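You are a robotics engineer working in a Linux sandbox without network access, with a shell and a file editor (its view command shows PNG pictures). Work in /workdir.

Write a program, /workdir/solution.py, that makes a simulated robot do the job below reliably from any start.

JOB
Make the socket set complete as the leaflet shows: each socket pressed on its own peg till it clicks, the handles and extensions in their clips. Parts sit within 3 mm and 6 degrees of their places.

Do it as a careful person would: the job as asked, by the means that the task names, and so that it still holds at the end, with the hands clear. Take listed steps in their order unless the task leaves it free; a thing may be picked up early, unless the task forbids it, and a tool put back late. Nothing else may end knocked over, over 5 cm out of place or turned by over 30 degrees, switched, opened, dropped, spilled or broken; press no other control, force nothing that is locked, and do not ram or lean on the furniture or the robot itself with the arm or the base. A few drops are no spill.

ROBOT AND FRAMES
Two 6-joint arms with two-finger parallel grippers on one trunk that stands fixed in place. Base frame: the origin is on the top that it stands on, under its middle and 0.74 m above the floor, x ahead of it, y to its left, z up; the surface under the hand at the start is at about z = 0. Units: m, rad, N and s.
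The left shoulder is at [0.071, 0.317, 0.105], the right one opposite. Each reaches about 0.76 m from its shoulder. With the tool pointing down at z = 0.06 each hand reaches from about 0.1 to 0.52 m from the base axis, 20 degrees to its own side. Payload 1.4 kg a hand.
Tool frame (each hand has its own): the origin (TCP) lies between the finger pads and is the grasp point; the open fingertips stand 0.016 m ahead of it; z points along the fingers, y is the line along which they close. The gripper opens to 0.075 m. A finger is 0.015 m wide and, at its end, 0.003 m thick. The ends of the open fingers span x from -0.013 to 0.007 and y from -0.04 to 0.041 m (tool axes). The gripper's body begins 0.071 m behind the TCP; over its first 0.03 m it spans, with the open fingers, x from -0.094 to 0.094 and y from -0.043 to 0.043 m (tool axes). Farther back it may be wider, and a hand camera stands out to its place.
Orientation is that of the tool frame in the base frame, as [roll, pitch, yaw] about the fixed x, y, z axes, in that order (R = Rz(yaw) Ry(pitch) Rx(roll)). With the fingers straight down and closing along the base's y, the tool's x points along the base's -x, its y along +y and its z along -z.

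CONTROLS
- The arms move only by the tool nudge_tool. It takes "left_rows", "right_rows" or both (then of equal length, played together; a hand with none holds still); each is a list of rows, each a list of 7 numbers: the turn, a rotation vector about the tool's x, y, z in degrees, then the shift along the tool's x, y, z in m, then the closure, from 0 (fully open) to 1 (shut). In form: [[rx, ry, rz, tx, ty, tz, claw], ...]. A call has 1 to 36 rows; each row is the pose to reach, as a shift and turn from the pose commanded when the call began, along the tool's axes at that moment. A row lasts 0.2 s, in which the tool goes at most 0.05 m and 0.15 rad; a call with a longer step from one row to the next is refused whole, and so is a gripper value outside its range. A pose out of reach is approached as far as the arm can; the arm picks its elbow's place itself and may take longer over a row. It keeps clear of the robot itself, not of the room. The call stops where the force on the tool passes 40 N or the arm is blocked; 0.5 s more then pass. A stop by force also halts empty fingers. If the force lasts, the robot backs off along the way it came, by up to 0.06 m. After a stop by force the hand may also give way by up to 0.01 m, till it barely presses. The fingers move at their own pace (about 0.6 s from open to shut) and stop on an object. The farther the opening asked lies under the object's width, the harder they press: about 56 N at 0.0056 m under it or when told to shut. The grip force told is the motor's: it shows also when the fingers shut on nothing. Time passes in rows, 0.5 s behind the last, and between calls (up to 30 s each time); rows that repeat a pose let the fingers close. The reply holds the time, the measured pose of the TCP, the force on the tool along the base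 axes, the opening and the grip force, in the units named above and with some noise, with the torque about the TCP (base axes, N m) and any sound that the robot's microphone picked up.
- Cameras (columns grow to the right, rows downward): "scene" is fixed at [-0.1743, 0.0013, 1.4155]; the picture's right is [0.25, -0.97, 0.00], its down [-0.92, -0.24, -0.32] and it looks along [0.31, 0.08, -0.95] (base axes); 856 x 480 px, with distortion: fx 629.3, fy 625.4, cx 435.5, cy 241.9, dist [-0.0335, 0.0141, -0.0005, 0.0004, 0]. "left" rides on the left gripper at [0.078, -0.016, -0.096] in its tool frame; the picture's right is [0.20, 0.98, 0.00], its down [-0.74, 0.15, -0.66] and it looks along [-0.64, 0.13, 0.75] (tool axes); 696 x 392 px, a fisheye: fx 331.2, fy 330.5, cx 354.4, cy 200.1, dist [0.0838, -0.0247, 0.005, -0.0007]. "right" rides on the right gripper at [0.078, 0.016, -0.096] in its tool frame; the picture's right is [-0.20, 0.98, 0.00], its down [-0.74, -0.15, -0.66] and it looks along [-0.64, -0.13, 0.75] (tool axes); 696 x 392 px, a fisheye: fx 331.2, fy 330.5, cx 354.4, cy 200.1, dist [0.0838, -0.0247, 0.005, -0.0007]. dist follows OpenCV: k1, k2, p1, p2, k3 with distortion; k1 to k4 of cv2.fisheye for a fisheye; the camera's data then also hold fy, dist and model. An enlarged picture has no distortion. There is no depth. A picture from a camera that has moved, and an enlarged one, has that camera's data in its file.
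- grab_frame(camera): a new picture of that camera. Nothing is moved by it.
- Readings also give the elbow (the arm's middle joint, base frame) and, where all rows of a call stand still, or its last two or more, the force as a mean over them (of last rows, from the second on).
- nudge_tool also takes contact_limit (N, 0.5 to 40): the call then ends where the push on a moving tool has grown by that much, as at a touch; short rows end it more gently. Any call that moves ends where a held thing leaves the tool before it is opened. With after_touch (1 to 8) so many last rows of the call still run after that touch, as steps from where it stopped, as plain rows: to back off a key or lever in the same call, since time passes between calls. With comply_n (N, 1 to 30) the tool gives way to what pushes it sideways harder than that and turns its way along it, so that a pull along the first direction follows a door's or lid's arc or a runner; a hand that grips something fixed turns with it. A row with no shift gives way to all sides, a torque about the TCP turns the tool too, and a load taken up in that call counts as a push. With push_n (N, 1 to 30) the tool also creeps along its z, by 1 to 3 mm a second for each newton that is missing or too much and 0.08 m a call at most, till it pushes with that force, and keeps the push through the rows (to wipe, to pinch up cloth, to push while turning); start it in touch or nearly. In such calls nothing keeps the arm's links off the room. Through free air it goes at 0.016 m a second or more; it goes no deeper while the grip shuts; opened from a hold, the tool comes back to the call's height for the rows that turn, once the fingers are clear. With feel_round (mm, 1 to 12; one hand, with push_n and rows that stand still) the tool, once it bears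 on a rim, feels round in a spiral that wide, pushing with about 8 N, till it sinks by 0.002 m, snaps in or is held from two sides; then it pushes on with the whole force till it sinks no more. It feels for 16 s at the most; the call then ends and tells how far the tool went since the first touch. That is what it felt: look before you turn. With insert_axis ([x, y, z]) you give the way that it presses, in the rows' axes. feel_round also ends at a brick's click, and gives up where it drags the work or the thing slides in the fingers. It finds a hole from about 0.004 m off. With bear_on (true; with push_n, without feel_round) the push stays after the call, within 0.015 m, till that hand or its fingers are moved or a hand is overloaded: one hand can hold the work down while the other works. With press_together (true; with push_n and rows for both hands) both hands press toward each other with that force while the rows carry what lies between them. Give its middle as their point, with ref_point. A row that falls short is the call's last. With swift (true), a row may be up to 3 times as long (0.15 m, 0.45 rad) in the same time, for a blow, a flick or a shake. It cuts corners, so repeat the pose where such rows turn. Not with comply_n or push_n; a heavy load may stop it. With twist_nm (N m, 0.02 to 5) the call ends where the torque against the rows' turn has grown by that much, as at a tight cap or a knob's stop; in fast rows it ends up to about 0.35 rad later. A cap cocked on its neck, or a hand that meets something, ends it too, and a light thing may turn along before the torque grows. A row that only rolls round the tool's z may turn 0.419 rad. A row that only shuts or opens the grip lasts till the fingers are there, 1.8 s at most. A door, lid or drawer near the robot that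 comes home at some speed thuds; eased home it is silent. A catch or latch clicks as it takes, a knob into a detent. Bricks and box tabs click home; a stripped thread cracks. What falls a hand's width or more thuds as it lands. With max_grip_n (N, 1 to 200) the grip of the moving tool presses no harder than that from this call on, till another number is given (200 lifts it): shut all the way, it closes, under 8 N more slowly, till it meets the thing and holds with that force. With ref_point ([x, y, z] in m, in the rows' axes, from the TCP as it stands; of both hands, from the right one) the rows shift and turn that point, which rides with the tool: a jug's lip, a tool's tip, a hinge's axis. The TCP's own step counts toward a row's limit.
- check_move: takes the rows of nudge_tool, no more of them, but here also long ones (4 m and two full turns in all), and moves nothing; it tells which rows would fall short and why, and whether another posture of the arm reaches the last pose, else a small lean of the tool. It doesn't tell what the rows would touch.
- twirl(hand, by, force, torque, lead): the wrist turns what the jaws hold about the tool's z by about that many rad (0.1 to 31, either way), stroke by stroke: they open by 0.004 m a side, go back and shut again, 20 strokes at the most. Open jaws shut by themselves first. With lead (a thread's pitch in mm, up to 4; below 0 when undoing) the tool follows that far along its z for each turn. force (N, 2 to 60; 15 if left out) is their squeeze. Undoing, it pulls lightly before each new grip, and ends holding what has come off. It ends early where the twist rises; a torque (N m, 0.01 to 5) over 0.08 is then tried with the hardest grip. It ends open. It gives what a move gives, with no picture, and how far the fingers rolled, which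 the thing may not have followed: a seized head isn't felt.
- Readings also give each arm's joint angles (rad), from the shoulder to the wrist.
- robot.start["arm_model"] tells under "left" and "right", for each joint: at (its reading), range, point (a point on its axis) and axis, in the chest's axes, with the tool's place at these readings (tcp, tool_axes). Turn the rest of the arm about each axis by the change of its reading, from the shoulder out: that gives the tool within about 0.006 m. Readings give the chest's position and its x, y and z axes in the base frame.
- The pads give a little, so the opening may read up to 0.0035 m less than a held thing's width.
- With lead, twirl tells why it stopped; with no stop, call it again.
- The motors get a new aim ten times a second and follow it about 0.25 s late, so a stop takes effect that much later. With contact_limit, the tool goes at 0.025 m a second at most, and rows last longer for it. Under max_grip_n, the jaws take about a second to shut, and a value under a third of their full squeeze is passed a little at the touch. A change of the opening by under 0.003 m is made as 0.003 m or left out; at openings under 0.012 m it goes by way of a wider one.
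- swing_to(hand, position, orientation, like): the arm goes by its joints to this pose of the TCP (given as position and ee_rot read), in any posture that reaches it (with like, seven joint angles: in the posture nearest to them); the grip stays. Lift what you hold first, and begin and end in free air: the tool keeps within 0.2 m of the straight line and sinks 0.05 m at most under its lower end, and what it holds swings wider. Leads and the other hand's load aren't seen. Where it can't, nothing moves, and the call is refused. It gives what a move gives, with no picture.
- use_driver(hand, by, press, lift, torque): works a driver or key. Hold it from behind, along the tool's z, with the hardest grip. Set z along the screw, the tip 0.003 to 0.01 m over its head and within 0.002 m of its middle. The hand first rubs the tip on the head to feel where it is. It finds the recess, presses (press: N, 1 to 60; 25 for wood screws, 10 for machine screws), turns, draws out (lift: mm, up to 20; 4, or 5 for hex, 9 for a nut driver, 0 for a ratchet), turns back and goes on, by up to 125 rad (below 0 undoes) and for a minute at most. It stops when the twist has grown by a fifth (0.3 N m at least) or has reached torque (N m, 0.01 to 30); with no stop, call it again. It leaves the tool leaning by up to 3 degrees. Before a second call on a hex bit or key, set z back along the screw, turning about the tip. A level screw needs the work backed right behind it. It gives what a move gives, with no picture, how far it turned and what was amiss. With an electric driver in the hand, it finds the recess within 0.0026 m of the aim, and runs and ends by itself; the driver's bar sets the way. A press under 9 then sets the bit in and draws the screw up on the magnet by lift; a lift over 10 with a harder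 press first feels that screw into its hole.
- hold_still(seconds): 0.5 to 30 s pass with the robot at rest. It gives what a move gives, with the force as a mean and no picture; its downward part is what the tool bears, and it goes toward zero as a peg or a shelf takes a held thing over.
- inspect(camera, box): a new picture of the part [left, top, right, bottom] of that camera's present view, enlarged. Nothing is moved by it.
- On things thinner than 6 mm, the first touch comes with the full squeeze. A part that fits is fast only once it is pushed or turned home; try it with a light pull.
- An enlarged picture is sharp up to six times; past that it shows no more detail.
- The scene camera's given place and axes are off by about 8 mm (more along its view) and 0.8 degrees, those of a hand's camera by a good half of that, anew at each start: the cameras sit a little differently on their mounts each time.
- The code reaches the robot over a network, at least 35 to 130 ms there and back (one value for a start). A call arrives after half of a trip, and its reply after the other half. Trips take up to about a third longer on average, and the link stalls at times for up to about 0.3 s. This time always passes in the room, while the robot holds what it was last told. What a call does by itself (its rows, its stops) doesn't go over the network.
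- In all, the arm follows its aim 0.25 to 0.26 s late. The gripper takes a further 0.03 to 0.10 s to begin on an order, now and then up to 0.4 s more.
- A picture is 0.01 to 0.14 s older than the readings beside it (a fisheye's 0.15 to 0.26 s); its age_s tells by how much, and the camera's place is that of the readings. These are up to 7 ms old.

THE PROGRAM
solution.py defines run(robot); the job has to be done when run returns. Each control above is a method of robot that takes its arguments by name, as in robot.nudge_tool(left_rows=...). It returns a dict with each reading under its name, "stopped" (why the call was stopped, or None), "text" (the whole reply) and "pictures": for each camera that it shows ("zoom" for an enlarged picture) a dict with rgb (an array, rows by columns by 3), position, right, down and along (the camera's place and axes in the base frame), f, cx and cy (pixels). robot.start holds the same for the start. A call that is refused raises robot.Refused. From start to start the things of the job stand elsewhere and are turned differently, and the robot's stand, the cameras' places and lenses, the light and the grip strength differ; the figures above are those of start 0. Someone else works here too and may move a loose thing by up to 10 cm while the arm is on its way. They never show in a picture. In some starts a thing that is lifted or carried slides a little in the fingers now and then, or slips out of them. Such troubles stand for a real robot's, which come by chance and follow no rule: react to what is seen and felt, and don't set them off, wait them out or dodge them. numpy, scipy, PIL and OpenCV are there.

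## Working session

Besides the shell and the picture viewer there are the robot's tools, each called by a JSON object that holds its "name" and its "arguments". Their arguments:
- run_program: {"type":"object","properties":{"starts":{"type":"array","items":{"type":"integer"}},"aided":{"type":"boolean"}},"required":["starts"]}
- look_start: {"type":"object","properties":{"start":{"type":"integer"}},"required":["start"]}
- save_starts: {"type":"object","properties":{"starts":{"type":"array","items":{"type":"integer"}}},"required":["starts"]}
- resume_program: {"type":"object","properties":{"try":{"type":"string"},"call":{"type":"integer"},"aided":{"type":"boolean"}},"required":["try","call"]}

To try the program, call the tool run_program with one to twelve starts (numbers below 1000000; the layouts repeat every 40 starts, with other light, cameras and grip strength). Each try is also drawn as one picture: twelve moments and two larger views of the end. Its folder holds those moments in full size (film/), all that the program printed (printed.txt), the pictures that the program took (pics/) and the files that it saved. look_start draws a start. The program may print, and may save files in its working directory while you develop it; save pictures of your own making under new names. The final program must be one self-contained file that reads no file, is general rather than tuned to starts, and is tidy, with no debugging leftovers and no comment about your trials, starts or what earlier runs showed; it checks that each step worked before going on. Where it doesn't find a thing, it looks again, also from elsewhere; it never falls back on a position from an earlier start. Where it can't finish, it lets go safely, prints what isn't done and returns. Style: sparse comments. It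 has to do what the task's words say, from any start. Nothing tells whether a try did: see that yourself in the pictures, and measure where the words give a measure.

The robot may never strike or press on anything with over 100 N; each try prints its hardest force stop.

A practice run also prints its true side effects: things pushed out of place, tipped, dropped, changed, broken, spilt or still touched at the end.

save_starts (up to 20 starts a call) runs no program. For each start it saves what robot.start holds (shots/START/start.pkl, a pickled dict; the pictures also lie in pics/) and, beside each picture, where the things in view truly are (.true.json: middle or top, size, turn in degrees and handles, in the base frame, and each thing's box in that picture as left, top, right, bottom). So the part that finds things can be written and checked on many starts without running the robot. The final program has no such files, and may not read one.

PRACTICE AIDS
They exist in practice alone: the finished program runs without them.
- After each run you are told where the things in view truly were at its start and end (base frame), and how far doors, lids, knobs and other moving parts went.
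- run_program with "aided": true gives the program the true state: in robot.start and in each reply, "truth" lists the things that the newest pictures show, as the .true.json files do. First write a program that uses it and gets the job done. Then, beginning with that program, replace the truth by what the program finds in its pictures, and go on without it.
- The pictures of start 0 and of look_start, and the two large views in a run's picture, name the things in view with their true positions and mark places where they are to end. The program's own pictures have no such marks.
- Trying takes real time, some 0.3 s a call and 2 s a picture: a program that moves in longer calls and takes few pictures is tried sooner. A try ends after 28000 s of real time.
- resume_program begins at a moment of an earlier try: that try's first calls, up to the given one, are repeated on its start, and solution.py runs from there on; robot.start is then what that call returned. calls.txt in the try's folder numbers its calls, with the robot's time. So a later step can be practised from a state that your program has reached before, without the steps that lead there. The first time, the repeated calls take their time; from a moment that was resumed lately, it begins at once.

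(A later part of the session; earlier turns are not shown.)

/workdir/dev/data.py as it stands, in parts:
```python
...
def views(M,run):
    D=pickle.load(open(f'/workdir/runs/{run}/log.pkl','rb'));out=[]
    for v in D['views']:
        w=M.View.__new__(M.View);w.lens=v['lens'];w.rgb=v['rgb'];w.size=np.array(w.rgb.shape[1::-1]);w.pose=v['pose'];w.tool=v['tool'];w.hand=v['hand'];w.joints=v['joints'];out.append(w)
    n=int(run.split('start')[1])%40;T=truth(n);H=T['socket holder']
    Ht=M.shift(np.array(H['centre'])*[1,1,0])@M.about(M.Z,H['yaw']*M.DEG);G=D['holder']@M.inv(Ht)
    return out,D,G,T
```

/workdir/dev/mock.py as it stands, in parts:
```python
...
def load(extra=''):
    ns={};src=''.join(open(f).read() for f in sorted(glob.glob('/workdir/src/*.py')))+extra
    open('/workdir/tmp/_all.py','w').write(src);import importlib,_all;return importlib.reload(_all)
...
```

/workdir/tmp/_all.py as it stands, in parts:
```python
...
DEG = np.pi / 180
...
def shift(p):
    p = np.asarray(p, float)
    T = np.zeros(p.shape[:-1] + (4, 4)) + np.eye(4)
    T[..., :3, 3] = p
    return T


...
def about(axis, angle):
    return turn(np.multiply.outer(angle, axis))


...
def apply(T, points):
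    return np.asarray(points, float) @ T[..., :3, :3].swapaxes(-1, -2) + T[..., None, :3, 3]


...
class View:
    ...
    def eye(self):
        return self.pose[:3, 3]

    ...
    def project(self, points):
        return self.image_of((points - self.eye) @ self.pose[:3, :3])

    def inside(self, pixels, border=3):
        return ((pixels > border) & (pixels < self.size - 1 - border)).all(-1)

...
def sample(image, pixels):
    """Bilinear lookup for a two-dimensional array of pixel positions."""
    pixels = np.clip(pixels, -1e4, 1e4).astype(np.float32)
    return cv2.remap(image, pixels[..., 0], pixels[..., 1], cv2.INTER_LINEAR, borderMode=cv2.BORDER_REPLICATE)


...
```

```bash
cd /workdir; cat src/c_vision.py src/e_arm.py
```

```text
# ---------------------------------------------------------------- pictures and edge fitting

def camera_pose(picture):
    T = shift(picture['position'])
    u, _, v = np.linalg.svd(np.array([picture['right'], picture['down'], picture['along']]).T)
    T[:3, :3] = u @ v
    return T


class View:
    """A picture together with the pose of its camera."""

    def __init__(self, picture, pose=None):
        self.lens = {key: picture[key] for key in ('f', 'fy', 'cx', 'cy', 'model', 'dist') if key in picture}
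        self.rgb = picture['rgb']
        self.size = np.array(self.rgb.shape[1::-1])
        self.read_pose = camera_pose(picture)
        self.pose = self.read_pose if pose is None else pose

    @property
    def eye(self):
        return self.pose[:3, 3]

    def image_of(self, local):
        x, y, z = np.moveaxis(local, -1, 0)
        k = self.lens.get('dist')
        if self.lens.get('model') == 'fisheye':
            r = np.hypot(x, y) + 1e-12
            t = np.minimum(np.arctan2(r, z), 1.5)
            gain = t * (1 + t ** 2 * (k[0] + t ** 2 * (k[1] + t ** 2 * (k[2] + t ** 2 * k[3])))) / r
            a, b = x * gain, y * gain
        else:
            a, b = x / np.maximum(z, 1e-6), y / np.maximum(z, 1e-6)
            if k is not None:
                r2 = np.minimum(a * a + b * b, 3.0)
                gain = 1 + r2 * (k[0] + r2 * (k[1] + r2 * k[4]))
                a, b = (a * gain + 2 * k[2] * a * b + k[3] * (r2 + 2 * a * a),
                        b * gain + 2 * k[3] * a * b + k[2] * (r2 + 2 * b * b))
        lens = self.lens
        return np.stack([lens['f'] * a + lens['cx'], lens.get('fy', lens['f']) * b + lens['cy']], -1)

    def project(self, points):
        return self.image_of((points - self.eye) @ self.pose[:3, :3])

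    def inside(self, pixels, border=3):
        return ((pixels > border) & (pixels < self.size - 1 - border)).all(-1)

    def smooth(self, sigma):
        return cv2.GaussianBlur(self.rgb.astype(np.float32), (0, 0), sigma)


def sample(image, pixels):
    """Bilinear lookup for a two-dimensional array of pixel positions."""
    pixels = np.clip(pixels, -1e4, 1e4).astype(np.float32)
    return cv2.remap(image, pixels[..., 0], pixels[..., 1], cv2.INTER_LINEAR, borderMode=cv2.BORDER_REPLICATE)


def match_edges(view, image, T, edges, reach):
    """Searches across each model edge. Its step is the colour change outwards, or zero if any change will do."""
    points, along, outward, step = edges
    pixels = view.project(apply(T, points))
    tangent = view.project(apply(T, points + 1e-4 * along)) - pixels
    normal = unit(tangent[:, ::-1] * [1, -1])
    normal *= np.sign((normal * (view.project(apply(T, points + 1e-4 * outward)) - pixels)).sum(1))[:, None]
    offsets = np.arange(-reach - 1, reach + 1.01, 0.5)
    profile = sample(image, pixels[:, None] + normal[:, None] * offsets[:, None])
    change = profile[:, 2:] - profile[:, :-2]
    size = norm(change, axis=2)
    aligned = (change * unit(step)[:, None]).sum(2)
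    unlike_inside = norm(profile[:, :-2] - profile[:, :1], axis=2)
    known = step.any(1)[:, None]
    strength = np.where(known, aligned, size)
    score = strength * np.where(known, np.clip((aligned / (size + 1e-6) - 0.7) / 0.2, 0, 1),
                                1 / (1 + (unlike_inside / 40) ** 2))
    offsets = offsets[1:-1]
    k = np.argmax((score * np.exp(-0.5 * (offsets / reach) ** 2))[:, 1:-1], 1) + 1
    i = np.arange(len(k))
    before, peak, after = strength[i, k - 1], strength[i, k], strength[i, k + 1]
    found = offsets[k] + 0.5 * np.clip(0.5 * (before - after) / np.minimum(before - 2 * peak + after, -1e-6), -1, 1)
    ok = (score[i, k] > np.maximum(3, 0.08 * norm(step, axis=1))) & view.inside(pixels)
    return points[ok], (pixels + normal * found[:, None])[ok], normal[ok], int(view.inside(pixels).sum())


@dataclass
class Fit:
    pose: np.ndarray
    information: np.ndarray
    inliers: int
    share: float


def fit_edges(view, edges_at, start, frame, spread, reaches, prior=None, blur=0.8):
    """Fits a rigid pose to the picture. The prior's spread is a twist in the given frame."""
    image = view.smooth(blur)
    local = inv(frame) @ (start if prior is None else prior)
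    v = twist(inv(frame) @ start @ inv(local))
    nudges = np.vstack([np.zeros(6), 1e-5 * np.eye(6)])
    for reach in reaches:
        T = frame @ untwist(v) @ local
        points, targets, normals, tried = match_edges(view, image, T, edges_at(T), reach)
        for _ in range(5):
            misses = ((targets - view.project(apply(frame @ untwist(v + nudges) @ local, points))) * normals).sum(-1)
            J = (misses[0] - misses[1:]).T / 1e-5
            weight = 0.25 / (1 + (misses[0] / (0.25 * reach)) ** 2) / max(1, reach / 4) ** 2
            information = J.T @ (J * weight[:, None])
            v += np.linalg.solve(information + np.diag(spread ** -2), J.T @ (weight * misses[0]) - v / spread ** 2)
    inliers = int((abs(misses[0]) < 0.5 * reaches[-1]).sum())
    return Fit(frame @ untwist(v) @ local, information, inliers, inliers / max(tried, 1))


# ---------------------------------------------------------------- the holder

PRINTED_BARS = [(-170.4, -72.5, -38, 25, 'red'), (-72.5, 24, -38, 14.6, 'steel'), (78.9, 168.9, -38, 14.6, 'steel'),
                (-168.2, -8.2, -84, 14.6, 'steel'), (7.7, 88.3, -84, 25, 'yellow'), (88.3, 167.9, -84, 14.6, 'steel')]
PRINTED_DISC = (41.8, -38, 18.2)


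def holder_edges(parts):
    """Edges of the rings and outlines printed on the holder."""
    pieces = []

    def add(points, outward, inner, outer='plate'):
        outward = np.broadcast_to(np.c_[np.atleast_2d(outward), np.zeros(len(np.atleast_2d(outward)))], (len(points), 3))
        step = np.subtract(COLOURS[outer], COLOURS[inner])
        pieces.append((np.c_[points * MM, np.full(len(points), PLATE)], np.cross(Z, outward), outward,
                       np.tile(step, (len(points), 1))))

    def compass(angles):
        return np.c_[np.cos(angles), np.sin(angles)]

    for part in parts:
        if isinstance(part, Socket) and not part.seated:
            radius = max(part.top_radius / MM, 11) + 0.7
            n = compass(np.linspace(0, 2 * np.pi, int(2.5 * radius), endpoint=False))
            for side in (-1, 1):
                add(part.home[:2, 3] / MM + n * (radius + 1.5 * side), n * side, part.colour)
    for u0, u1, v, width, colour in PRINTED_BARS:
        u = np.arange(u0 + 2, u1 - 1, 3.0)
        for side in (-1, 1):
            add(grid(u, [v + side * width / 2]), [0, side], colour)
        if colour != 'steel':
            add(grid([u1], v + np.arange(-6, 7, 2.0)), [1, 0], colour, 'steel')
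    n = compass(np.r_[0:151:8, 210:360:8] * DEG)
    add(PRINTED_DISC[:2] + n * PRINTED_DISC[2], n, 'steel')
    return [np.concatenate(column) for column in zip(*pieces)]


def holder_print(parts, u, v):
    image = np.tile(np.float32(COLOURS['plate']), u.shape + (1,))
    for part in parts:
        if isinstance(part, Socket):
            r = np.hypot(u - part.home[0, 3], v - part.home[1, 3])
            ring = abs(r - max(part.top_radius, 11 * MM) - 0.7 * MM) < 1.5 * MM
            image[ring | (r < PEG_RADIUS)] = COLOURS[part.colour]
    u, v = u / MM, v / MM
    for u0, u1, middle, width, colour in PRINTED_BARS:
        image[(u > u0) & (u < u1) & (abs(v - middle) < width / 2)] = COLOURS[colour]
    image[np.hypot(u - PRINTED_DISC[0], v - PRINTED_DISC[1]) < PRINTED_DISC[2]] = COLOURS['steel']
    image[(abs(u) > 182) | (abs(v) > 109)] = COLOURS['rim']
    return image


def contrast(image):
    detail = cv2.GaussianBlur(image, (0, 0), 1.2) - cv2.GaussianBlur(image, (0, 0), 4.8)
    detail = detail @ np.float32([[0.5, 0.8, 0.5], [0.5, -0.8, 0.5], [0.5, 0, -1]])
    return detail / (norm(detail, axis=2, keepdims=True) + 15)


def search_holder(view, parts, guess, span, yaw_span):
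    """Best match of the holder's print near a guessed pose, as (score, pose)."""
    cell = 2 * MM
    half = np.round(HOLDER_HALF / cell).astype(int)
    margin = int(span / cell)
    fine = np.meshgrid(*[(np.arange(-2 * h, 2 * h) + 0.5) * cell / 2 for h in half])
    pattern = contrast(cv2.resize(holder_print(parts, *fine), None, fx=0.5, fy=0.5, interpolation=cv2.INTER_AREA))
    u, v = np.meshgrid(*[(np.arange(-h - margin, h + margin) + 0.5) * cell for h in half])
    plane = np.stack([u, v, 0 * u + PLATE], -1)
    image = view.smooth(1.0)
    best = (-1.0, guess)
    for yaw in np.arange(-yaw_span, yaw_span + 0.01, 2.5 * DEG):
        T = guess @ about(Z, yaw)
        pixels = view.project(apply(T, plane))
        seen = contrast(sample(image, pixels)) * view.inside(pixels)[..., None]
        _, score, _, place = cv2.minMaxLoc(cv2.matchTemplate(seen, pattern, cv2.TM_CCORR))
        score /= (pattern ** 2).sum()
        if score > best[0]:
            best = (score, T @ shift(np.r_[(np.array(place) - margin) * cell, 0]))
    return best


# ---------------------------------------------------------------- an arm

FULL_OPENING = 75 * MM


class Arm:
    """Moves one arm in true poses, making up for its friction and for the errors of its readings."""
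    FRICTION = np.array([9, 15, 16, 12, 12, 13]) * 1e-3
    PLAY = np.array([3.2, 1.4, 1.1, 2.6, 3.6, 6.2]) * 1e-3
    # Spread of the errors: twist of the base, joint offsets, twist of the camera's mount.
    SPREAD = np.array([25, 25, 8, 20, 20, 25, 5, 20, 20, 70, 30, 60, 2, 2, 7, 6, 6, 6]) * 1e-3
    REPEATABILITY = np.array([0.5, 0.5, 0.5, 2.7, 2.7, 2.7]) * 1e-3

    def __init__(self, robot, hand):
        self.robot, self.hand, self.reply = robot, hand, robot.start
        self.side = 1 if hand == 'left' else -1
        model = robot.start['arm_model'][hand]
        self.read_base = shift(np.add([*model['point'][0][:2], model['point'][1][2]], robot.start['chest position']))
        self.read_mount = inv(self.read_pose()) @ camera_pose(robot.start['pictures'][hand])
        self.lens = View(robot.start['pictures'][hand])
        self.errors = np.zeros(len(self.SPREAD))
        self.sightings = []
        self.aim, self.aim_known = self.joints, False
        self.opening = FULL_OPENING
        self.held = None
        self.hold = None

    def reading(self, name):
        return self.reply[f'{self.hand}_{name}']

    def read_pose(self):
        T = shift(self.reading('position'))
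        T[:3, :3] = Rotation.from_euler('xyz', self.reading('ee_rot')).as_matrix()
        return T

    @property
    def joints(self):
        return inverse(inv(self.read_base) @ self.read_pose())

    @property
    def base(self):
        return self.read_base @ untwist(self.errors[:6])

    @property
    def mount(self):
        return self.read_mount @ untwist(self.errors[12:])

    @property
    def pose(self):
        return self.pose_for(self.with_play(self.joints))

    @property
    def parking(self):
        return inverse(downward([0.16, 0, 0.05], 0, 0.06)) - self.errors[6:12]

    def with_play(self, q):
        return q + self.PLAY * np.tanh((q - self.aim) / 0.003)

    def pose_for(self, q):
        return self.base @ forward(q + self.errors[6:12])

    def joints_for(self, T):
        return inverse(inv(self.base) @ T) - self.errors[6:12]

    def reaches(self, T, room=0.05):
        q = self.joints_for(T)
        return np.minimum(joint_room(q), joint_room(q + self.errors[6:12])) > room

    # -- seeing

    def look(self, box=None):
        if box is None:
            view = View(self.robot.grab_frame(camera=self.hand)['pictures'][self.hand])
        else:
            view = View(self.robot.inspect(camera=self.hand, box=[int(b) for b in box])['pictures']['zoom'])
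        view.joints = self.with_play(inverse(inv(self.read_base) @ view.read_pose @ inv(self.read_mount)))
        return self.place_view(view)

    def place_view(self, view):
        view.tool = self.pose_for(view.joints)
        view.pose = view.tool @ self.mount
        return view

    def calibrate(self, q, camera, information):
        """Adds a measured camera pose and fits the arm's errors to all of them."""
        covariance = inv(information + np.eye(6)) + np.diag(self.REPEATABILITY ** 2)
        self.sightings.append((q, camera, np.linalg.cholesky(inv(covariance)).T))
        joints, cameras, weights = map(np.array, zip(*self.sightings))

        def misses(e):
            tools = self.read_base @ untwist(e[:6]) @ forward(joints + e[6:12])
            miss = twist(inv(tools) @ cameras @ inv(self.read_mount @ untwist(e[12:])))
            return np.r_[(weights @ miss[..., None]).ravel(), e / self.SPREAD]

        self.errors = least_squares(misses, self.errors, loss='huber', f_scale=2.5, x_scale=self.SPREAD).x

    # -- moving

    def resync(self, rise=0.0):
        """Commands an absolute pose, for use in free air when the commanded pose is not known."""
        T = shift(Z * rise) @ self.read_pose()
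        self.reply = self.robot.swing_to(hand=self.hand, position=T[:3, 3].tolist(), like=self.reading('joint angles'),
                                         orientation=Rotation.from_matrix(T[:3, :3]).as_euler('xyz').tolist())
        self.aim, self.aim_known = inverse(inv(self.read_base) @ T), not self.reply['stopped']

    def send(self, aims, opening=None, **options):
        """Plays joint aims as rows, split so that no row and no call is too long."""
        self.opening = self.opening if opening is None else opening
        rows = [self.aim]
        for aim in np.clip(aims, LOWEST + 0.002, HIGHEST - 0.002):
            step = twist(inv(forward(rows[-1])) @ forward(aim))
            count = int(max(norm(step[:3]) / 0.04, norm(step[3:]) / 0.125)) + 1
            rows.extend(np.linspace(rows[-1], aim, count + 1)[1:])
        for first in range(1, len(rows), 36):
            chunk = np.array(rows[first:first + 36])
            moves = twist(inv(forward(self.aim)) @ forward(chunk))
            table = np.c_[moves[:, 3:] / DEG, moves[:, :3], np.full(len(chunk), 1 - self.opening / FULL_OPENING)]
            self.reply = self.robot.nudge_tool(**{f'{self.hand}_rows': table.tolist()}, **options)
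            self.aim = chunk[-1]
            if self.reply['stopped'] or abs(self.joints - self.aim).max() > 0.15:
                self.aim, self.aim_known = self.joints, False
                raise Trouble(f'the {self.hand} arm stopped: {self.reply["stopped"] or "short of its aim"}')

    def follow(self, path, opening=None, **options):
        """Leads each joint by its friction, so that the arm itself passes through the path."""
        aims, rest, lead = [], self.joints, np.zeros(6)
        for q in path:
            moving = abs(q - rest) > 0.003
            lead = np.where(moving, np.sign(q - rest), lead)
            rest = np.where(moving, q, rest)
            aims.append(np.where(lead, q + lead * (self.FRICTION + self.PLAY), rest))
        self.send(aims + aims[-1:], opening, **options)

    def line(self, goal, step=0.015, opening=None, **options):
        """Moves the tool along a straight line."""
        start = self.pose
        move = twist(inv(start) @ goal)
        count = int(max(norm(move[:3]) / step, norm(move[3:]) / 0.08)) + 1
        parts = np.r_[np.arange(1, count), count - 0.3, count] / count
        path = self.joints_for(start @ untwist(np.outer(parts, move)))
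        if np.isnan(path).any() or joint_room(path[-1]) < 0:
            raise Trouble(f'a pose is out of reach for the {self.hand} arm')
        self.follow(path, opening, **options)

    def swing(self, waypoints, opening=None):
        """Moves joint by joint through the waypoints."""
        path = [self.joints]
        for q in waypoints:
            span = max(abs(q - path[-1]).max() / 0.08, norm((forward(q) - forward(path[-1]))[:3, 3]) / 0.03)
            count = int(span) + 1
            path.extend(path[-1] + np.outer(np.r_[np.arange(1, count), count - 0.3, count] / count, q - path[-1]))
        self.follow(path[1:], opening)

    def set_opening(self, opening):
        self.send([self.aim] * 3, opening)
```

```bash
cd /workdir; cat src/f_world.py src/h_look.py; cat dev/mock.py dev/data.py dev/run_survey.py tmp/tr.py tmp/ed.py mk.sh
```

```text
# ---------------------------------------------------------------- clearance and routes

def hand_spheres(opening):
    """The gripper as rows of x, y, z and radius in the tool's frame."""
    rows = []
    for z in (16, 10, 4, -2, -10, -20, -30, -42, -54):
        back = np.interp(z, [-54, -49, -39, -20, 1, 16], [-97, -80, -60, -40, -20, -6])
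        thick = np.interp(z, [-54, -30, -10, 16], [22, 14, 7, 3])
        for x in np.linspace(back, 7, int((7 - back) / (7 if z > -15 else 16)) + 2):
            rows += [(x, side * (opening / 2 / MM + y), z, 0) for side in (-1, 1) for y in (0, thick)]
    rows += [(x, y, -75, 11) for x in np.linspace(-86, 0, 6) for y in np.linspace(-34, 34, 5)]
    rows += [(x, y, -108, 19) for x in (30, 58, 86) for y in (-18, 18)]
    rows += [(-44, 0, z, 32) for z in (-110, -140, -170)]
    return np.array(rows) * MM


def part_spheres(part):
    rows = []
    for z0, z1, r, _ in part.sections:
        for z, a in grid(np.linspace(z0, z1, int((z1 - z0) / 0.015) + 2), np.arange(8) * np.pi / 4):
            rows.append((r * np.cos(a), r * np.sin(a), z, 0))
    return np.array(rows)


def link_spheres(arm, q):
    """Spheres along the upper arm and along the forearm."""
    frames = joint_frames(q + arm.errors[6:12])
    shoulder, elbow, wrist, hand = ((arm.base @ frames[j])[..., None, :3, 3] for j in (1, 2, 3, 4))
    t = np.linspace(0, 1, 7)[:, None]
    return (shoulder + t * (elbow - shoulder),
            np.concatenate([elbow + t * (wrist - elbow), (wrist + hand) / 2], -2))


@dataclass
class Obstacle:
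    """A box, or a cylinder about z, given by its middle's pose and half sizes, and the room to leave around it."""
    pose: np.ndarray
    half: np.ndarray
    room: float

    def distance(self, points):
        local = abs((points - self.pose[:3, 3]) @ self.pose[:3, :3])
        if len(self.half) == 2:
            local = np.stack([np.hypot(local[..., 0], local[..., 1]), local[..., 2]], -1)
        beyond = local - self.half
        return norm(np.maximum(beyond, 0), axis=-1) + np.minimum(beyond.max(-1), 0) - self.room


def part_obstacles(part, pose, room):
    return [Obstacle(pose @ shift(Z * (z0 + z1) / 2), np.array([r, (z1 - z0) / 2]), room)
            for z0, z1, r, _ in part.sections]


LEAFLET_SIZE = np.array([0.42, 0.30])
LEAFLET_LEAN = 50 * DEG
TABLE_HALF_WIDTH = 0.625
ARM_RADIUS = 0.036


class World:
    """What is known to stand where."""

    def __init__(self, arms):
        self.arms = arms
        self.parts = make_parts()
        self.holder = None
        self.table_middle = None
        self.leaflet = None
        self.surveyed = False

    def home(self, part):
        return self.holder @ part.home

    def obstacles(self, arm, without=()):
        middle = (self.arms[0].base[:3, 3] + self.arms[1].base[:3, 3]) / 2 * [1, 1, 0]
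        found = [Obstacle(shift(-Z), np.ones(3), 0.0) if self.surveyed else
                 Obstacle(shift(Z * (TALLEST - 1)), np.ones(3), 0.0),
                 Obstacle(self.holder @ shift(Z * PLATE / 2), np.r_[HOLDER_HALF, PLATE / 2], 0.0),
                 Obstacle(shift(middle), np.array([0.05, 1.0]), 0.01)]
        found += [Obstacle(a.base, np.array([0.05, 0.045 if a is arm else 0.4]), 0.0) for a in self.arms]
        if self.leaflet is None:
            leaflet, width = self.holder @ shift(Y * HOLDER_HALF[1]), 0.7
        else:
            leaflet, width = self.leaflet, LEAFLET_SIZE[0]
        found.append(Obstacle(leaflet @ about(X, LEAFLET_LEAN) @ shift([0, LEAFLET_SIZE[1] / 2, -0.1]),
                              np.array([width / 2, LEAFLET_SIZE[1] / 2, 0.1]), 0.005))
        for part in self.parts:
            if part.pose is not None and part not in without:
                found += part_obstacles(part, part.pose, 0.0 if part.seated else 2 * MM)
            if not part.seated and part not in without and isinstance(part, Socket):
                found.append(Obstacle(self.home(part), np.array([PEG_RADIUS, PEG_TOP - PLATE]), 0.0))
        return found

    def slack(self, arm, q, opening, without=(), carrying=None):
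        """Least distance from the arm at each of the joint poses q to anything else, up to 0.05 m."""
        tools = arm.pose_for(q)
        spheres = hand_spheres(opening)
        if carrying:
            part, hold = carrying
            spheres = np.vstack([spheres, np.c_[apply(hold, part_spheres(part)[:, :3]), part_spheres(part)[:, 3]]])
        points, radii = apply(tools, spheres[:, :3]), spheres[:, 3]
        middles = points.mean(1)
        extent = (norm(points[0] - middles[0], axis=1) + radii).max()
        least = np.full(len(q), 0.05)
        for obstacle in self.obstacles(arm, without):
            near = obstacle.distance(middles) - extent < least
            if near.any():
                least[near] = np.minimum(least[near], (obstacle.distance(points[near]) - radii).min(1))
        upper, fore = link_spheres(arm, q)
        bulky = radii > 0.015
        least = np.minimum(least, (norm(points[:, bulky, None] - upper[:, None], axis=-1)
                                   - radii[bulky, None]).min((1, 2)) - 0.028)
        whole = np.concatenate([points[:, ::3], points[:, bulky], upper[:, 2:], fore], 1)
        sizes = np.r_[radii[::3], radii[bulky], np.full(13, ARM_RADIUS)]
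        sideways = whole[..., 1] - self.table_middle[1]
        least = np.minimum(least, (sideways + TABLE_HALF_WIDTH + 0.015 - sizes).min(1))
        other = next(a for a in self.arms if a is not arm)
        theirs = np.vstack([*link_spheres(other, other.parking),
                            apply(other.pose_for(other.parking), [(x, 0, z) for x in (-0.06, 0, 0.06) for z in (-0.02, -0.09)])])
        gaps = norm(whole[:, :, None] - theirs, axis=-1).min(2) - sizes
        return np.minimum(least, gaps.min(1) - 0.075)

    def route(self, arm, goal, opening, rng, margin=0.018):
        """Joint waypoints to the goal that keep clear of everything."""
        start = arm.joints
        extra = dict(without=[arm.held], carrying=(arm.held, arm.hold)) if arm.held else {}

        def slack(q):
            return self.slack(arm, q, max(opening, arm.opening), **extra)

        ends = slack(np.array([start, goal]))

        def clear(a, b):
            q = np.linspace(a, b, int(abs(b - a).max() / 0.06) + 2)
            tools = arm.pose_for(q)[:, :3, 3]
            need = margin
            for end, room in zip((start, goal), ends):
                need = np.minimum(need, room - 0.002 + 0.2 * norm(tools - arm.pose_for(end)[:3, 3], axis=1))
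            return bool((slack(q) > need).all())

        if clear(start, goal):
            return [goal]
        vias = start + np.clip(rng.uniform(-0.3, 1.3, (500, 1)), 0, 1) * (goal - start)
        vias[:, 1:5] += rng.random((500, 1)) * (arm.parking - vias)[:, 1:5]
        vias += rng.normal(0, 1, (500, 6)) * rng.uniform(0.02, 0.4, (500, 1))
        vias = vias[(joint_room(vias) > 0.05) & (abs(vias[:, 1:4].sum(1) - np.pi) < 0.9)]
        vias = vias[slack(vias) > margin]
        vias = vias[np.argsort(norm(vias - start, axis=1) + norm(vias - goal, axis=1))]
        outward, inward = [], []
        for via in vias:
            first, last = clear(start, via), clear(via, goal)
            if first and last:
                return [via, goal]
            outward += [via] * first
            inward += [via] * last
            pairs = [(via, q) for q in inward[-6:]] * first + [(q, via) for q in outward[-6:]] * last
            for pair in pairs:
                if clear(*pair):
                    return [*pair, goal]
        if margin > 0.008:
            return self.route(arm, goal, opening, rng, 0.6 * margin)
        raise Trouble(f'no clear route for the {arm.hand} arm')


# ---------------------------------------------------------------- looking around

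class Lookout:
    """Chooses views, keeps the arms calibrated and finds things."""

    def __init__(self, robot):
        self.robot = robot
        self.arms = [Arm(robot, 'left'), Arm(robot, 'right')]
        self.world = World(self.arms)
        self.rng = np.random.default_rng(0)
        self.views = []

    def travel(self, arm, goal, opening=None):
        opening = arm.opening if opening is None else opening
        for other in self.arms:
            if other is not arm and abs(other.joints - other.parking).max() > 0.1:
                other.swing(self.world.route(other, other.parking, other.opening, self.rng))
        if not arm.aim_known:
            arm.resync()
        arm.swing(self.world.route(arm, goal, opening, self.rng), opening)

    def draw_in(self):
        for arm in self.arms:
            arm.resync(rise=0.01)
            goal = arm.parking
            arm.swing([np.r_[arm.joints[0], goal[1:5], arm.joints[5]], goal], opening=5 * MM)

    def view_choices(self, arm, points, count=2500):
        """Random joint poses, and how well each of them shows each point."""
        r, bearing, z, yaw, tilt = self.rng.uniform([0.11, -1.9, 0.115, -1.8, -0.15], [0.45, 1.9, 0.19, 1.8, 0.5], (count, 5)).T
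        places = arm.base[:3, 3] * [1, 1, 0] + np.c_[r * np.cos(bearing), r * np.sin(bearing), z]
        tools = downward(places, bearing + yaw, tilt) @ about(X, self.rng.normal(0, 0.1, count))
        tools = tools[arm.reaches(tools, 0.08) & (places[:, 0] > 0.09)]
        tools = tools[self.world.slack(arm, arm.joints_for(tools), 5 * MM) > 0.02]
        local = apply(inv(tools @ arm.mount), points)
        rays = at(tools, arm.mount[:3, 3])[:, None] - points
        distance, slant = norm(rays, axis=-1), np.arccos(unit(rays)[..., 2])
        pixels = arm.lens.image_of(local)
        tip = arm.lens.image_of(at(inv(arm.mount), Z * 0.016))
        behind_fingers = pixels[..., 1] > tip[1] - 25 + 0.5 * np.maximum(abs(pixels[..., 0] - tip[0]) - 30, 0)
        quality = (arm.lens.inside(pixels, 18) & ~behind_fingers) * np.clip((0.42 - distance) / 0.17, 0, 1)
        return arm.joints_for(tools), quality * np.clip(np.minimum(slant - 0.2, 1.1 - slant) / 0.2, 0, 1)

    def tour(self, arm, stops):
        """Visits the joint poses, nearest first, and yields a picture from each."""
        stops = list(stops)
        while stops:
            stop = stops.pop(np.argmin([norm((q - arm.joints) * [2, 1, 1, 1, 1, 1]) for q in stops]))
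            self.travel(arm, stop, 5 * MM)
            view = arm.look()
            self.views.append((arm, view))
            yield view

    def sight_holder(self, arm, view, search=False):
        """Corrects the view's pose by the holder's print, and the arm's calibration with it."""
        world = self.world
        edges = holder_edges(world.parts)
        start, reaches = world.holder, (5, 3, 2)
        if search:
            start, reaches = search_holder(view, world.parts, world.holder, 0.07, 10 * DEG)[1], (20, 12, 8, 5, 3, 2, 2)
        fit = fit_edges(view, lambda T: edges, start, view.tool, np.repeat([0.03, 0.1], 3), reaches)
        if fit.inliers < 400 or fit.share < 0.45:
            return False
        view.pose = world.holder @ inv(fit.pose) @ view.pose
        view.tool = view.pose @ inv(arm.mount)
        arm.calibrate(view.joints, view.pose, fit.information)
        return True

    def find_holder(self):
        world = self.world
        view = View(self.robot.grab_frame(camera='scene')['pictures']['scene'])
        score, world.holder = search_holder(view, world.parts, shift(X * 0.3) @ about(Z, -np.pi / 2), 0.36, 20 * DEG)
        world.table_middle = world.holder[:3, 3]

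    def calibrate(self, arm, count=10):
        spots = apply(self.world.holder, grid(np.linspace(-0.16, 0.16, 7), np.linspace(-0.085, 0.085, 4), [0]))
        for batch in (1, 2, count - 3):
            joints, quality = self.view_choices(arm, spots)
            shown = quality.mean(1)
            keep = shown > (0.55 if batch > 1 else 0.8) * shown.max()
            joints, shown = joints[keep], shown[keep]
            taken = [q for q, _, _ in arm.sightings]
            stops = []
            for _ in range(batch):
                novelty = np.min([norm((joints - q) * [1, 1.5, 1.5, 2, 2, 0.8], axis=1) for q in taken + stops] or [shown], 0)
                stops.append(joints[novelty.argmax()])
            for view in self.tour(arm, stops):
                _ = self.sight_holder(arm, view, search=len(arm.sightings) < 4) or self.sight_holder(arm, view, search=True)

    def survey(self):
        world = self.world
        spots = grid(np.arange(0.03, 0.57, 0.03), world.table_middle[1] + np.arange(-0.57, 0.58, 0.03), [0.02])
        on_holder = (abs(apply(inv(world.holder), spots)[:, :2]) < HOLDER_HALF).all(1)
        behind = apply(inv(world.holder), spots)
        spots = spots[~on_holder & ~((behind[:, 1] > 0.16) & (abs(behind[:, 0]) < 0.15))]
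        need = np.full(len(spots), 2.0)
        for arm in self.arms[::-1]:
            joints, quality = self.view_choices(arm, spots)
            own = spots[:, 1] * arm.side > -0.05
            stops = []
            while True:
                gain = np.minimum(quality, need)[:, own].sum(1)
                best = gain.argmax()
                if gain[best] < 6:
                    break
                stops.append(joints[best])
                need = np.maximum(need - quality[best], 0)
                quality[norm(joints - joints[best], axis=1) < 0.5] = 0
            for view in self.tour(arm, stops):
                self.sight_holder(arm, view)
        print('views', len(self.views), 'need', (need > 1).sum(), len(need))


import sys,pickle,glob,time,copy;sys.path[:0]=['/workdir/tmp']
from tr import truth
def load(extra=''):
    ns={};src=''.join(open(f).read() for f in sorted(glob.glob('/workdir/src/*.py')))+extra
    open('/workdir/tmp/_all.py','w').write(src);import importlib,_all;return importlib.reload(_all)
import numpy as np
from scipy.spatial.transform import Rotation
class Robot:
    class Refused(Exception): pass
    def __init__(s,M,n):
        s.M=M;s.start=pickle.load(open(f'/workdir/shots/{n%40}/start.pkl','rb'));s.truth=truth(n%40);s.calls=0;s.rows=0
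        s.arms={h:M.Arm(s,h) for h in('left','right')};s.cmd={h:a.read_pose() for h,a in s.arms.items()}
        s.q={h:a.joints for h,a in s.arms.items()};s.width={h:0.075 for h in s.arms};s.trace=[];s.grip={h:0 for h in s.arms}
    def T(s,h): return s.arms[h].read_base@s.M.forward(s.q[h])
    def reply(s):
        r=dict(stopped=None,text='',time=s.rows*0.2);s.calls+=1
        for h in s.arms:
            T=s.T(h);r[h+'_position']=T[:3,3].tolist();r[h+'_ee_rot']=Rotation.from_matrix(T[:3,:3]).as_euler('xyz').tolist()
            r[h+'_joint angles']=[0]*7;r[h+'_gripper_width']=max(s.width[h],s.grip[h]);r[h+'_ft_force']=[0,0,0]
        return r
    def to(s,h,T):
        M=s.M;q=M.inverse(M.inv(s.arms[h].read_base)@T);assert M.joint_room(q)>-1e-3,('short',q)
        F=M.Arm.FRICTION;s.q[h]=np.clip(s.q[h],q-F,q+F);s.cmd[h]=T;s.trace.append((h,s.q[h]))
    def nudge_tool(s,left_rows=None,right_rows=None,**kw):
        h='left' if left_rows else 'right';rows=np.array(left_rows or right_rows);M=s.M;T0=s.cmd[h];assert len(rows)<=36
        for r in rows:
            T=T0@M.shift(r[3:6])@M.turn(r[:3]*M.DEG);d=M.twist(M.inv(s.cmd[h])@T)
            assert M.norm(d[:3])<=0.05 and M.norm(d[3:])<=0.15 and 0<=r[6]<=1,(d,r)
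            s.to(h,T);s.width[h]=(1-r[6])*0.075;s.rows+=1
        return s.reply()
    def swing_to(s,hand,position,orientation,like=None):
        T=s.M.shift(position);T[:3,:3]=Rotation.from_euler('xyz',orientation).as_matrix();s.to(hand,T);return s.reply()
    def pic(s,camera):
        p=dict(s.start['pictures'][camera])
        if camera!='scene':
            T=s.T(camera)@s.arms[camera].read_mount;p.update(position=T[:3,3],right=T[:3,0],down=T[:3,1],along=T[:3,2])
        return p
    def grab_frame(s,camera): s.calls+=1;return dict(pictures={camera:s.pic(camera)})
    def inspect(s,camera,box): s.calls+=1;return dict(pictures={'zoom':s.pic(camera)})
    def holder(s):
        H=s.truth['socket holder'];return s.M.shift(np.array(H['centre'])*[1,1,0])@s.M.about(s.M.Z,H['yaw']*s.M.DEG)
import sys;sys.path[:0]=['/workdir/dev','/workdir/tmp']
from mock import *
import cv2
def views(M,run):
    D=pickle.load(open(f'/workdir/runs/{run}/log.pkl','rb'));out=[]
    for v in D['views']:
        w=M.View.__new__(M.View);w.lens=v['lens'];w.rgb=v['rgb'];w.size=np.array(w.rgb.shape[1::-1]);w.pose=v['pose'];w.tool=v['tool'];w.hand=v['hand'];w.joints=v['joints'];out.append(w)
    n=int(run.split('start')[1])%40;T=truth(n);H=T['socket holder']
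    Ht=M.shift(np.array(H['centre'])*[1,1,0])@M.about(M.Z,H['yaw']*M.DEG);G=D['holder']@M.inv(Ht)
    return out,D,G,T
def run(robot):
    import pickle,time
    t=time.time()
    L=Lookout(robot);L.draw_in();L.find_holder()
    try:
        for a in L.arms: L.calibrate(a)
        L.survey()
    finally:
        out=[]
        for a,v in L.views:
            a.place_view(v);out.append(dict(hand=a.hand,rgb=v.rgb,lens=v.lens,pose=v.pose,tool=v.tool,joints=v.joints))
        pickle.dump(dict(views=out,holder=L.world.holder,errors=[a.errors for a in L.arms],sight=[a.sightings for a in L.arms],mounts=[a.mount for a in L.arms]),open('log.pkl','wb'))
        print('real',time.time()-t)
import json,glob
def truth(s):
    t=json.load(open(glob.glob(f'/workdir/shots/{s}/pics/*scene.true.json')[0]))
    t=[v for v in t.values() if isinstance(v,list) and v and isinstance(v[0],dict)][0]
    return {x['name']:x for x in t}
def sub(f,a,b):
    f='/workdir/src/'+f if '/' not in f else f
    s=open(f).read();assert a in s,(f,a);open(f,'w').write(s.replace(a,b))
def cut(f,a,b,new):
    f='/workdir/src/'+f;s=open(f).read();i=s.index(a);j=s.index(b,i) if b else len(s);open(f,'w').write(s[:i]+new+s[j:])
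#!/bin/bash
cd /workdir; cat src/*.py "$@" > solution.py; python -m pyflakes solution.py 2>/dev/null; python -c "import ast;ast.parse(open('solution.py').read())"
```

View /workdir/start0/pics/000_scene.png

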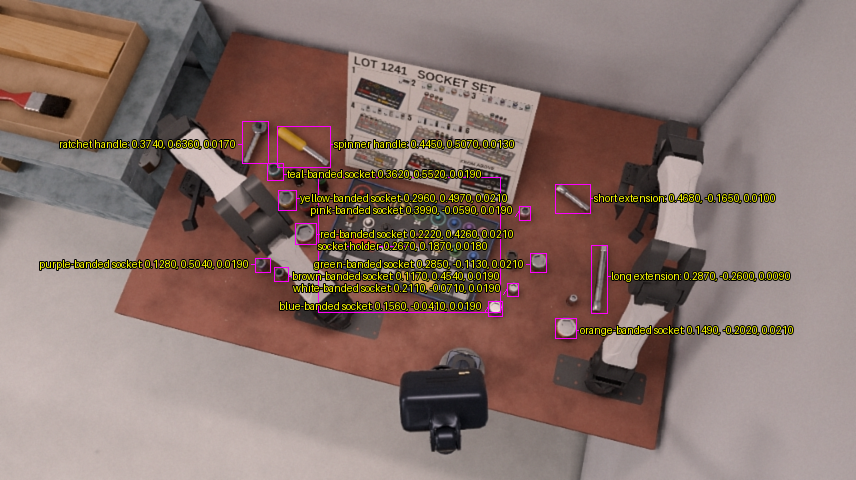

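```bash
cd /workdir; cat > tmp/m1.py <<'E'
import sys;sys.path[:0]=['/workdir/dev']
from data import *
M=load()
V,D,G,T=views(M,sys.argv[1])
idx=[int(a) for a in sys.argv[2:]]
ims=[V[i].rgb for i in idx]
rows=[np.hstack(ims[i:i+2]) for i in range(0,len(ims),2)]
cv2.imwrite('tmp/a.png',np.vstack(rows)[...,::-1])
print(len(V));print({k:(np.round(v['centre'],3).tolist(),v.get('yaw'),v.get('size')) for k,v in T.items()})
E
python tmp/m1.py 013_start3 1 5 22 27 35 45
```

```text
55
{'socket holder': ([0.34, -0.211, 0.018], -91.0, [0.37, 0.224, 0.035]), 'ratchet handle': ([0.439, 0.227, 0.017], -1.0, [0.23, 0.036, 0.036]), 'short extension': ([0.346, -0.567, 0.01], -82.0, [0.09, 0.022, 0.022]), 'long extension': ([0.388, -0.689, 0.009], 26.0, [0.16, 0.022, 0.022]), 'spinner handle': ([0.439, 0.084, 0.013], -101.0, [0.16, 0.026, 0.026]), 'red-banded socket': ([0.132, -0.004, 0.021], -58.0, [0.044, 0.044, 0.042]), 'orange-banded socket': ([0.085, -0.547, 0.021], 10.0, [0.042, 0.042, 0.042]), 'yellow-banded socket': ([0.276, 0.093, 0.021], 60.0, [0.038, 0.038, 0.042]), 'green-banded socket': ([0.291, -0.512, 0.021], 81.0, [0.034, 0.034, 0.042]), 'teal-banded socket': ([0.355, 0.14, 0.019], -133.0, [0.031, 0.031, 0.038]), 'blue-banded socket': ([0.129, -0.439, 0.019], -90.0, [0.027, 0.027, 0.038]), 'purple-banded socket': ([0.1, 0.157, 0.019], -25.0, [0.025, 0.025, 0.038]), 'pink-banded socket': ([0.441, -0.46, 0.019], 144.0, [0.022, 0.022, 0.038]), 'brown-banded socket': ([0.139, 0.092, 0.019], -58.0, [0.022, 0.022, 0.038]), 'white-banded socket': ([0.24, -0.437, 0.019], -69.0, [0.022, 0.022, 0.038]), 'black-banded socket': ([0.242, 0.18, 0.019], 78.0, [0.022, 0.022, 0.038])}
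```

View /workdir/tmp/a.png

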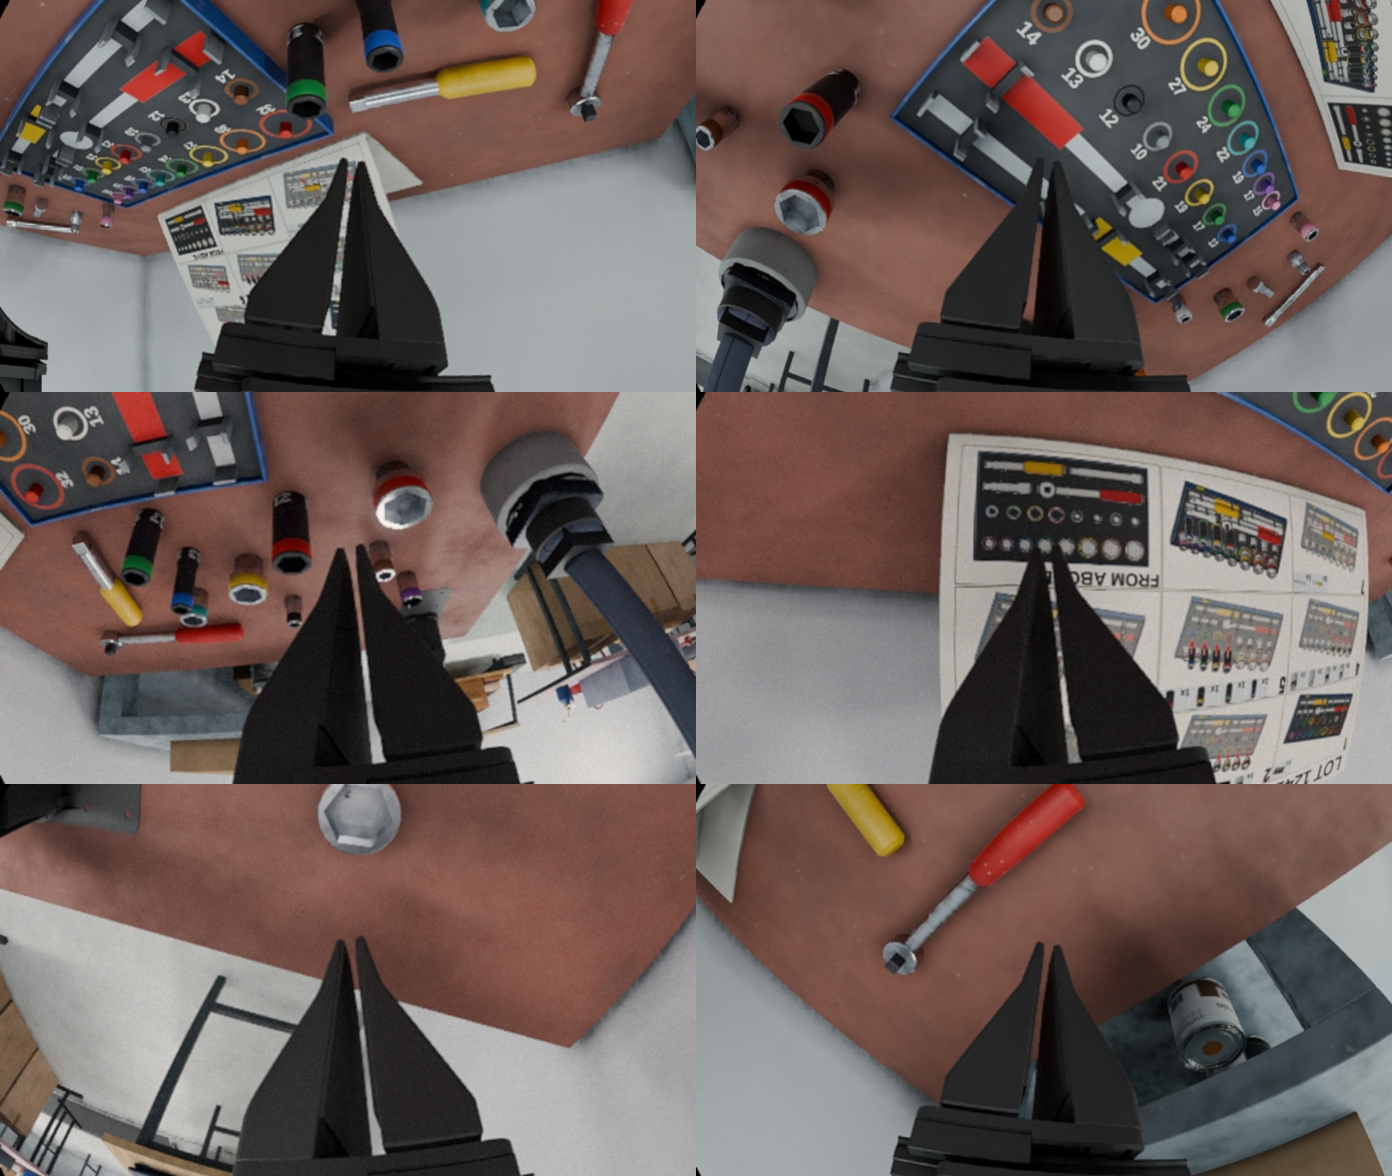

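```bash
cd /workdir; ls runs/007_start11/pics | head -60; cat > tmp/m2.py <<'E'
import sys,glob,cv2,numpy as np
fs=sorted(glob.glob('/workdir/runs/007_start11/pics/*zoom*.png'))
print(len(fs))
ims=[cv2.resize(cv2.imread(f),(464,464)) for f in fs[:6]]
while len(ims)<6: ims.append(ims[0]*0)
cv2.imwrite('tmp/a.png',np.vstack([np.hstack(ims[:3]),np.hstack(ims[3:])]))
E
python tmp/m2.py
```

```text
000_left.json
000_left.png
000_right.json
000_right.png
000_scene.json
000_scene.png
003_right.json
003_right.png
004_zoom.json
004_zoom.png
006_right.json
006_right.png
007_zoom.json
007_zoom.png
010_right.json
010_right.png
011_zoom.json
011_zoom.png
013_right.json
013_right.png
014_zoom.json
014_zoom.png
016_right.json
016_right.png
017_zoom.json
017_zoom.png
020_right.json
020_right.png
021_zoom.json
021_zoom.png
024_right.json
024_right.png
025_zoom.json
025_zoom.png
026_scene.json
026_scene.png
029_right.json
029_right.png
030_zoom.json
030_zoom.png
031_scene.json
031_scene.png
033_scene.json
033_scene.png
035_right.json
035_right.png
036_zoom.json
036_zoom.png
037_scene.json
037_scene.png
040_right.json
040_right.png
041_zoom.json
041_zoom.png
044_right.json
044_right.png
045_zoom.json
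045_zoom.png
047_right.json
047_right.png
18
```

View /workdir/tmp/a.png

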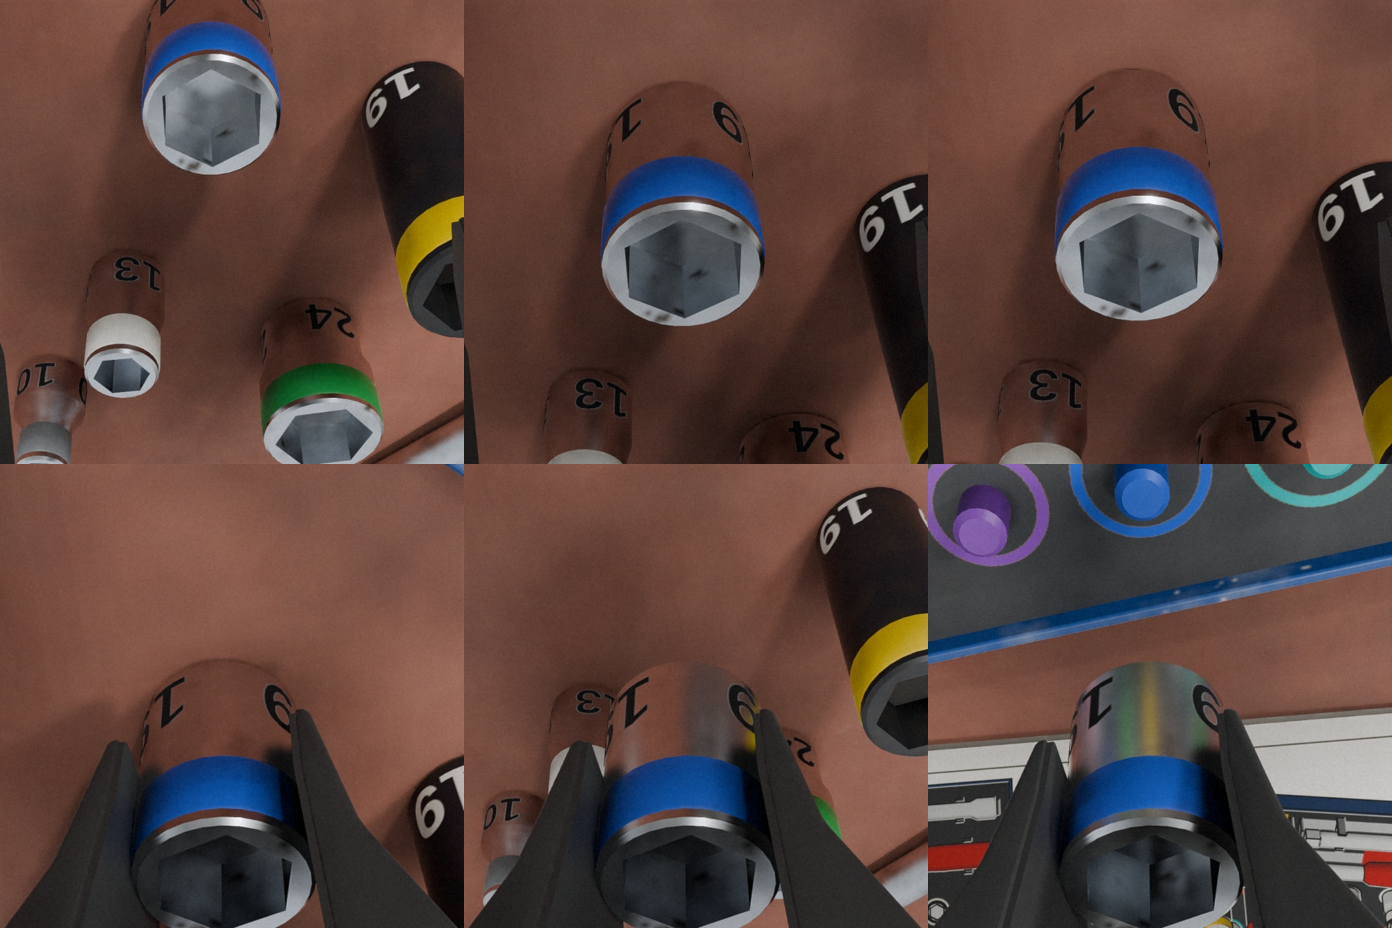

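```bash
cd /workdir; cat > tmp/leaf.py <<'E'
import sys;sys.path[:0]=['/workdir/dev']
from data import *
M=load();from _all import *
from scipy.optimize import minimize
def paper(rgb):
    f=cv2.GaussianBlur(rgb.astype(np.float32),(0,0),0.8)
    return f
for run in sys.argv[1:]:
    V,D,G,T=views(M,run);H=D['holder']
    ims=[paper(v.rgb) for v in V]
    red=[np.clip(((f[...,0]-f[...,2])/(f.sum(2)+20)-0.04)/0.06,0,1) for f in ims]
    pap=[np.clip((f.min(2)-70)/50,0,1)*(1-r) for f,r in zip(ims,red)]
    def pts(p,e):
        u,v,yaw,lean,w,z,d=p
        F=H@shift([u,0.112+v,0])@about(Z,yaw);S=F@shift(Z*z)@about(X,lean)
        a=np.linspace(-w/2+.01,w/2-.01,40);b=np.linspace(0.01,0.15,20)
        ins=[apply(S,np.c_[a,0*a+e,0*a])]+[apply(S,np.c_[0*b+s*(w/2-e),b,0*b]) for s in(-1,1)]
        out=[apply(F,np.c_[a,0*a-e,0*a])]+[apply(S,np.c_[0*b+s*(w/2+e),b,0*b]) for s in(-1,1)]
        return np.vstack(ins),np.vstack(out)
    def score(p,e):
        i,o=pts(p,e);s=0
        for v,r,q in zip(V,red,pap):
            a,b=v.project(i),v.project(o);k=v.inside(a)&v.inside(b)
            s+=(sample(q,a[None])[0]*sample(r,b[None])[0]*k).sum()
        return -s
    best=min(([u,v,y*DEG,55*DEG,0.42,0.002,0] for u in np.arange(-.12,.13,.03) for v in np.arange(0,.12,.015) for y in range(-16,17,4)),key=lambda p:score(p,.012))
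    sc=np.array([.01,.01,.03,.1,.01,.003,1])
    for e in(.01,.005,.0025):
        r=minimize(lambda x:score(best+x*sc,e),np.zeros(7),method='Nelder-Mead',options=dict(initial_simplex=np.vstack([np.zeros(7),np.eye(7)]),maxfev=500));best=best+r.x*sc
    print(run,np.round(best[[0,1,4,5]]*1e3,1),np.round(best[2:4]/DEG,1),r.fun)
    u,v,yaw,lean,w,z,d=best;F=H@shift([u,0.112+v,0])@about(Z,yaw);S=F@shift(Z*z)@about(X,lean)
    out=[]
    for v in V:
        im=v.rgb.copy();n=0
        for h in np.arange(0,0.36,0.02):
            for s in(-1,1):
                p=v.project(apply(S,[[s*w/2,h,0]]))[0]
                if v.inside(p): cv2.circle(im,tuple(p.astype(int)),3,(0,255,0) if round(h*100)%10 else (255,0,255),-1);n+=h>0.25
                p=v.project(apply(F,[[s*w/2,h,0]]))[0]
                if v.inside(p) and h<.25: cv2.circle(im,tuple(p.astype(int)),2,(0,0,255),-1)
        out.append((n,im))
    out.sort(key=lambda t:-t[0]);ims=[o[1] for o in out[:4]]
    cv2.imwrite('tmp/a.png',np.vstack([np.hstack(ims[i:i+2]) for i in(0,2)])[...,::-1])
E
python tmp/leaf.py 015_start55 015_start105 013_start3
```

```text
015_start55 [ 56.5  75.6 419.5   5.3] [-16.3  59.8] -1127.9481201171875
015_start105 [ 28.2  39.8 421.8   4.1] [-1.9 59.6] -1213.962158203125
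013_start3 [  5.1  54.3 420.7   4.9] [ 5.7 58.9] -1256.6790771484375
```

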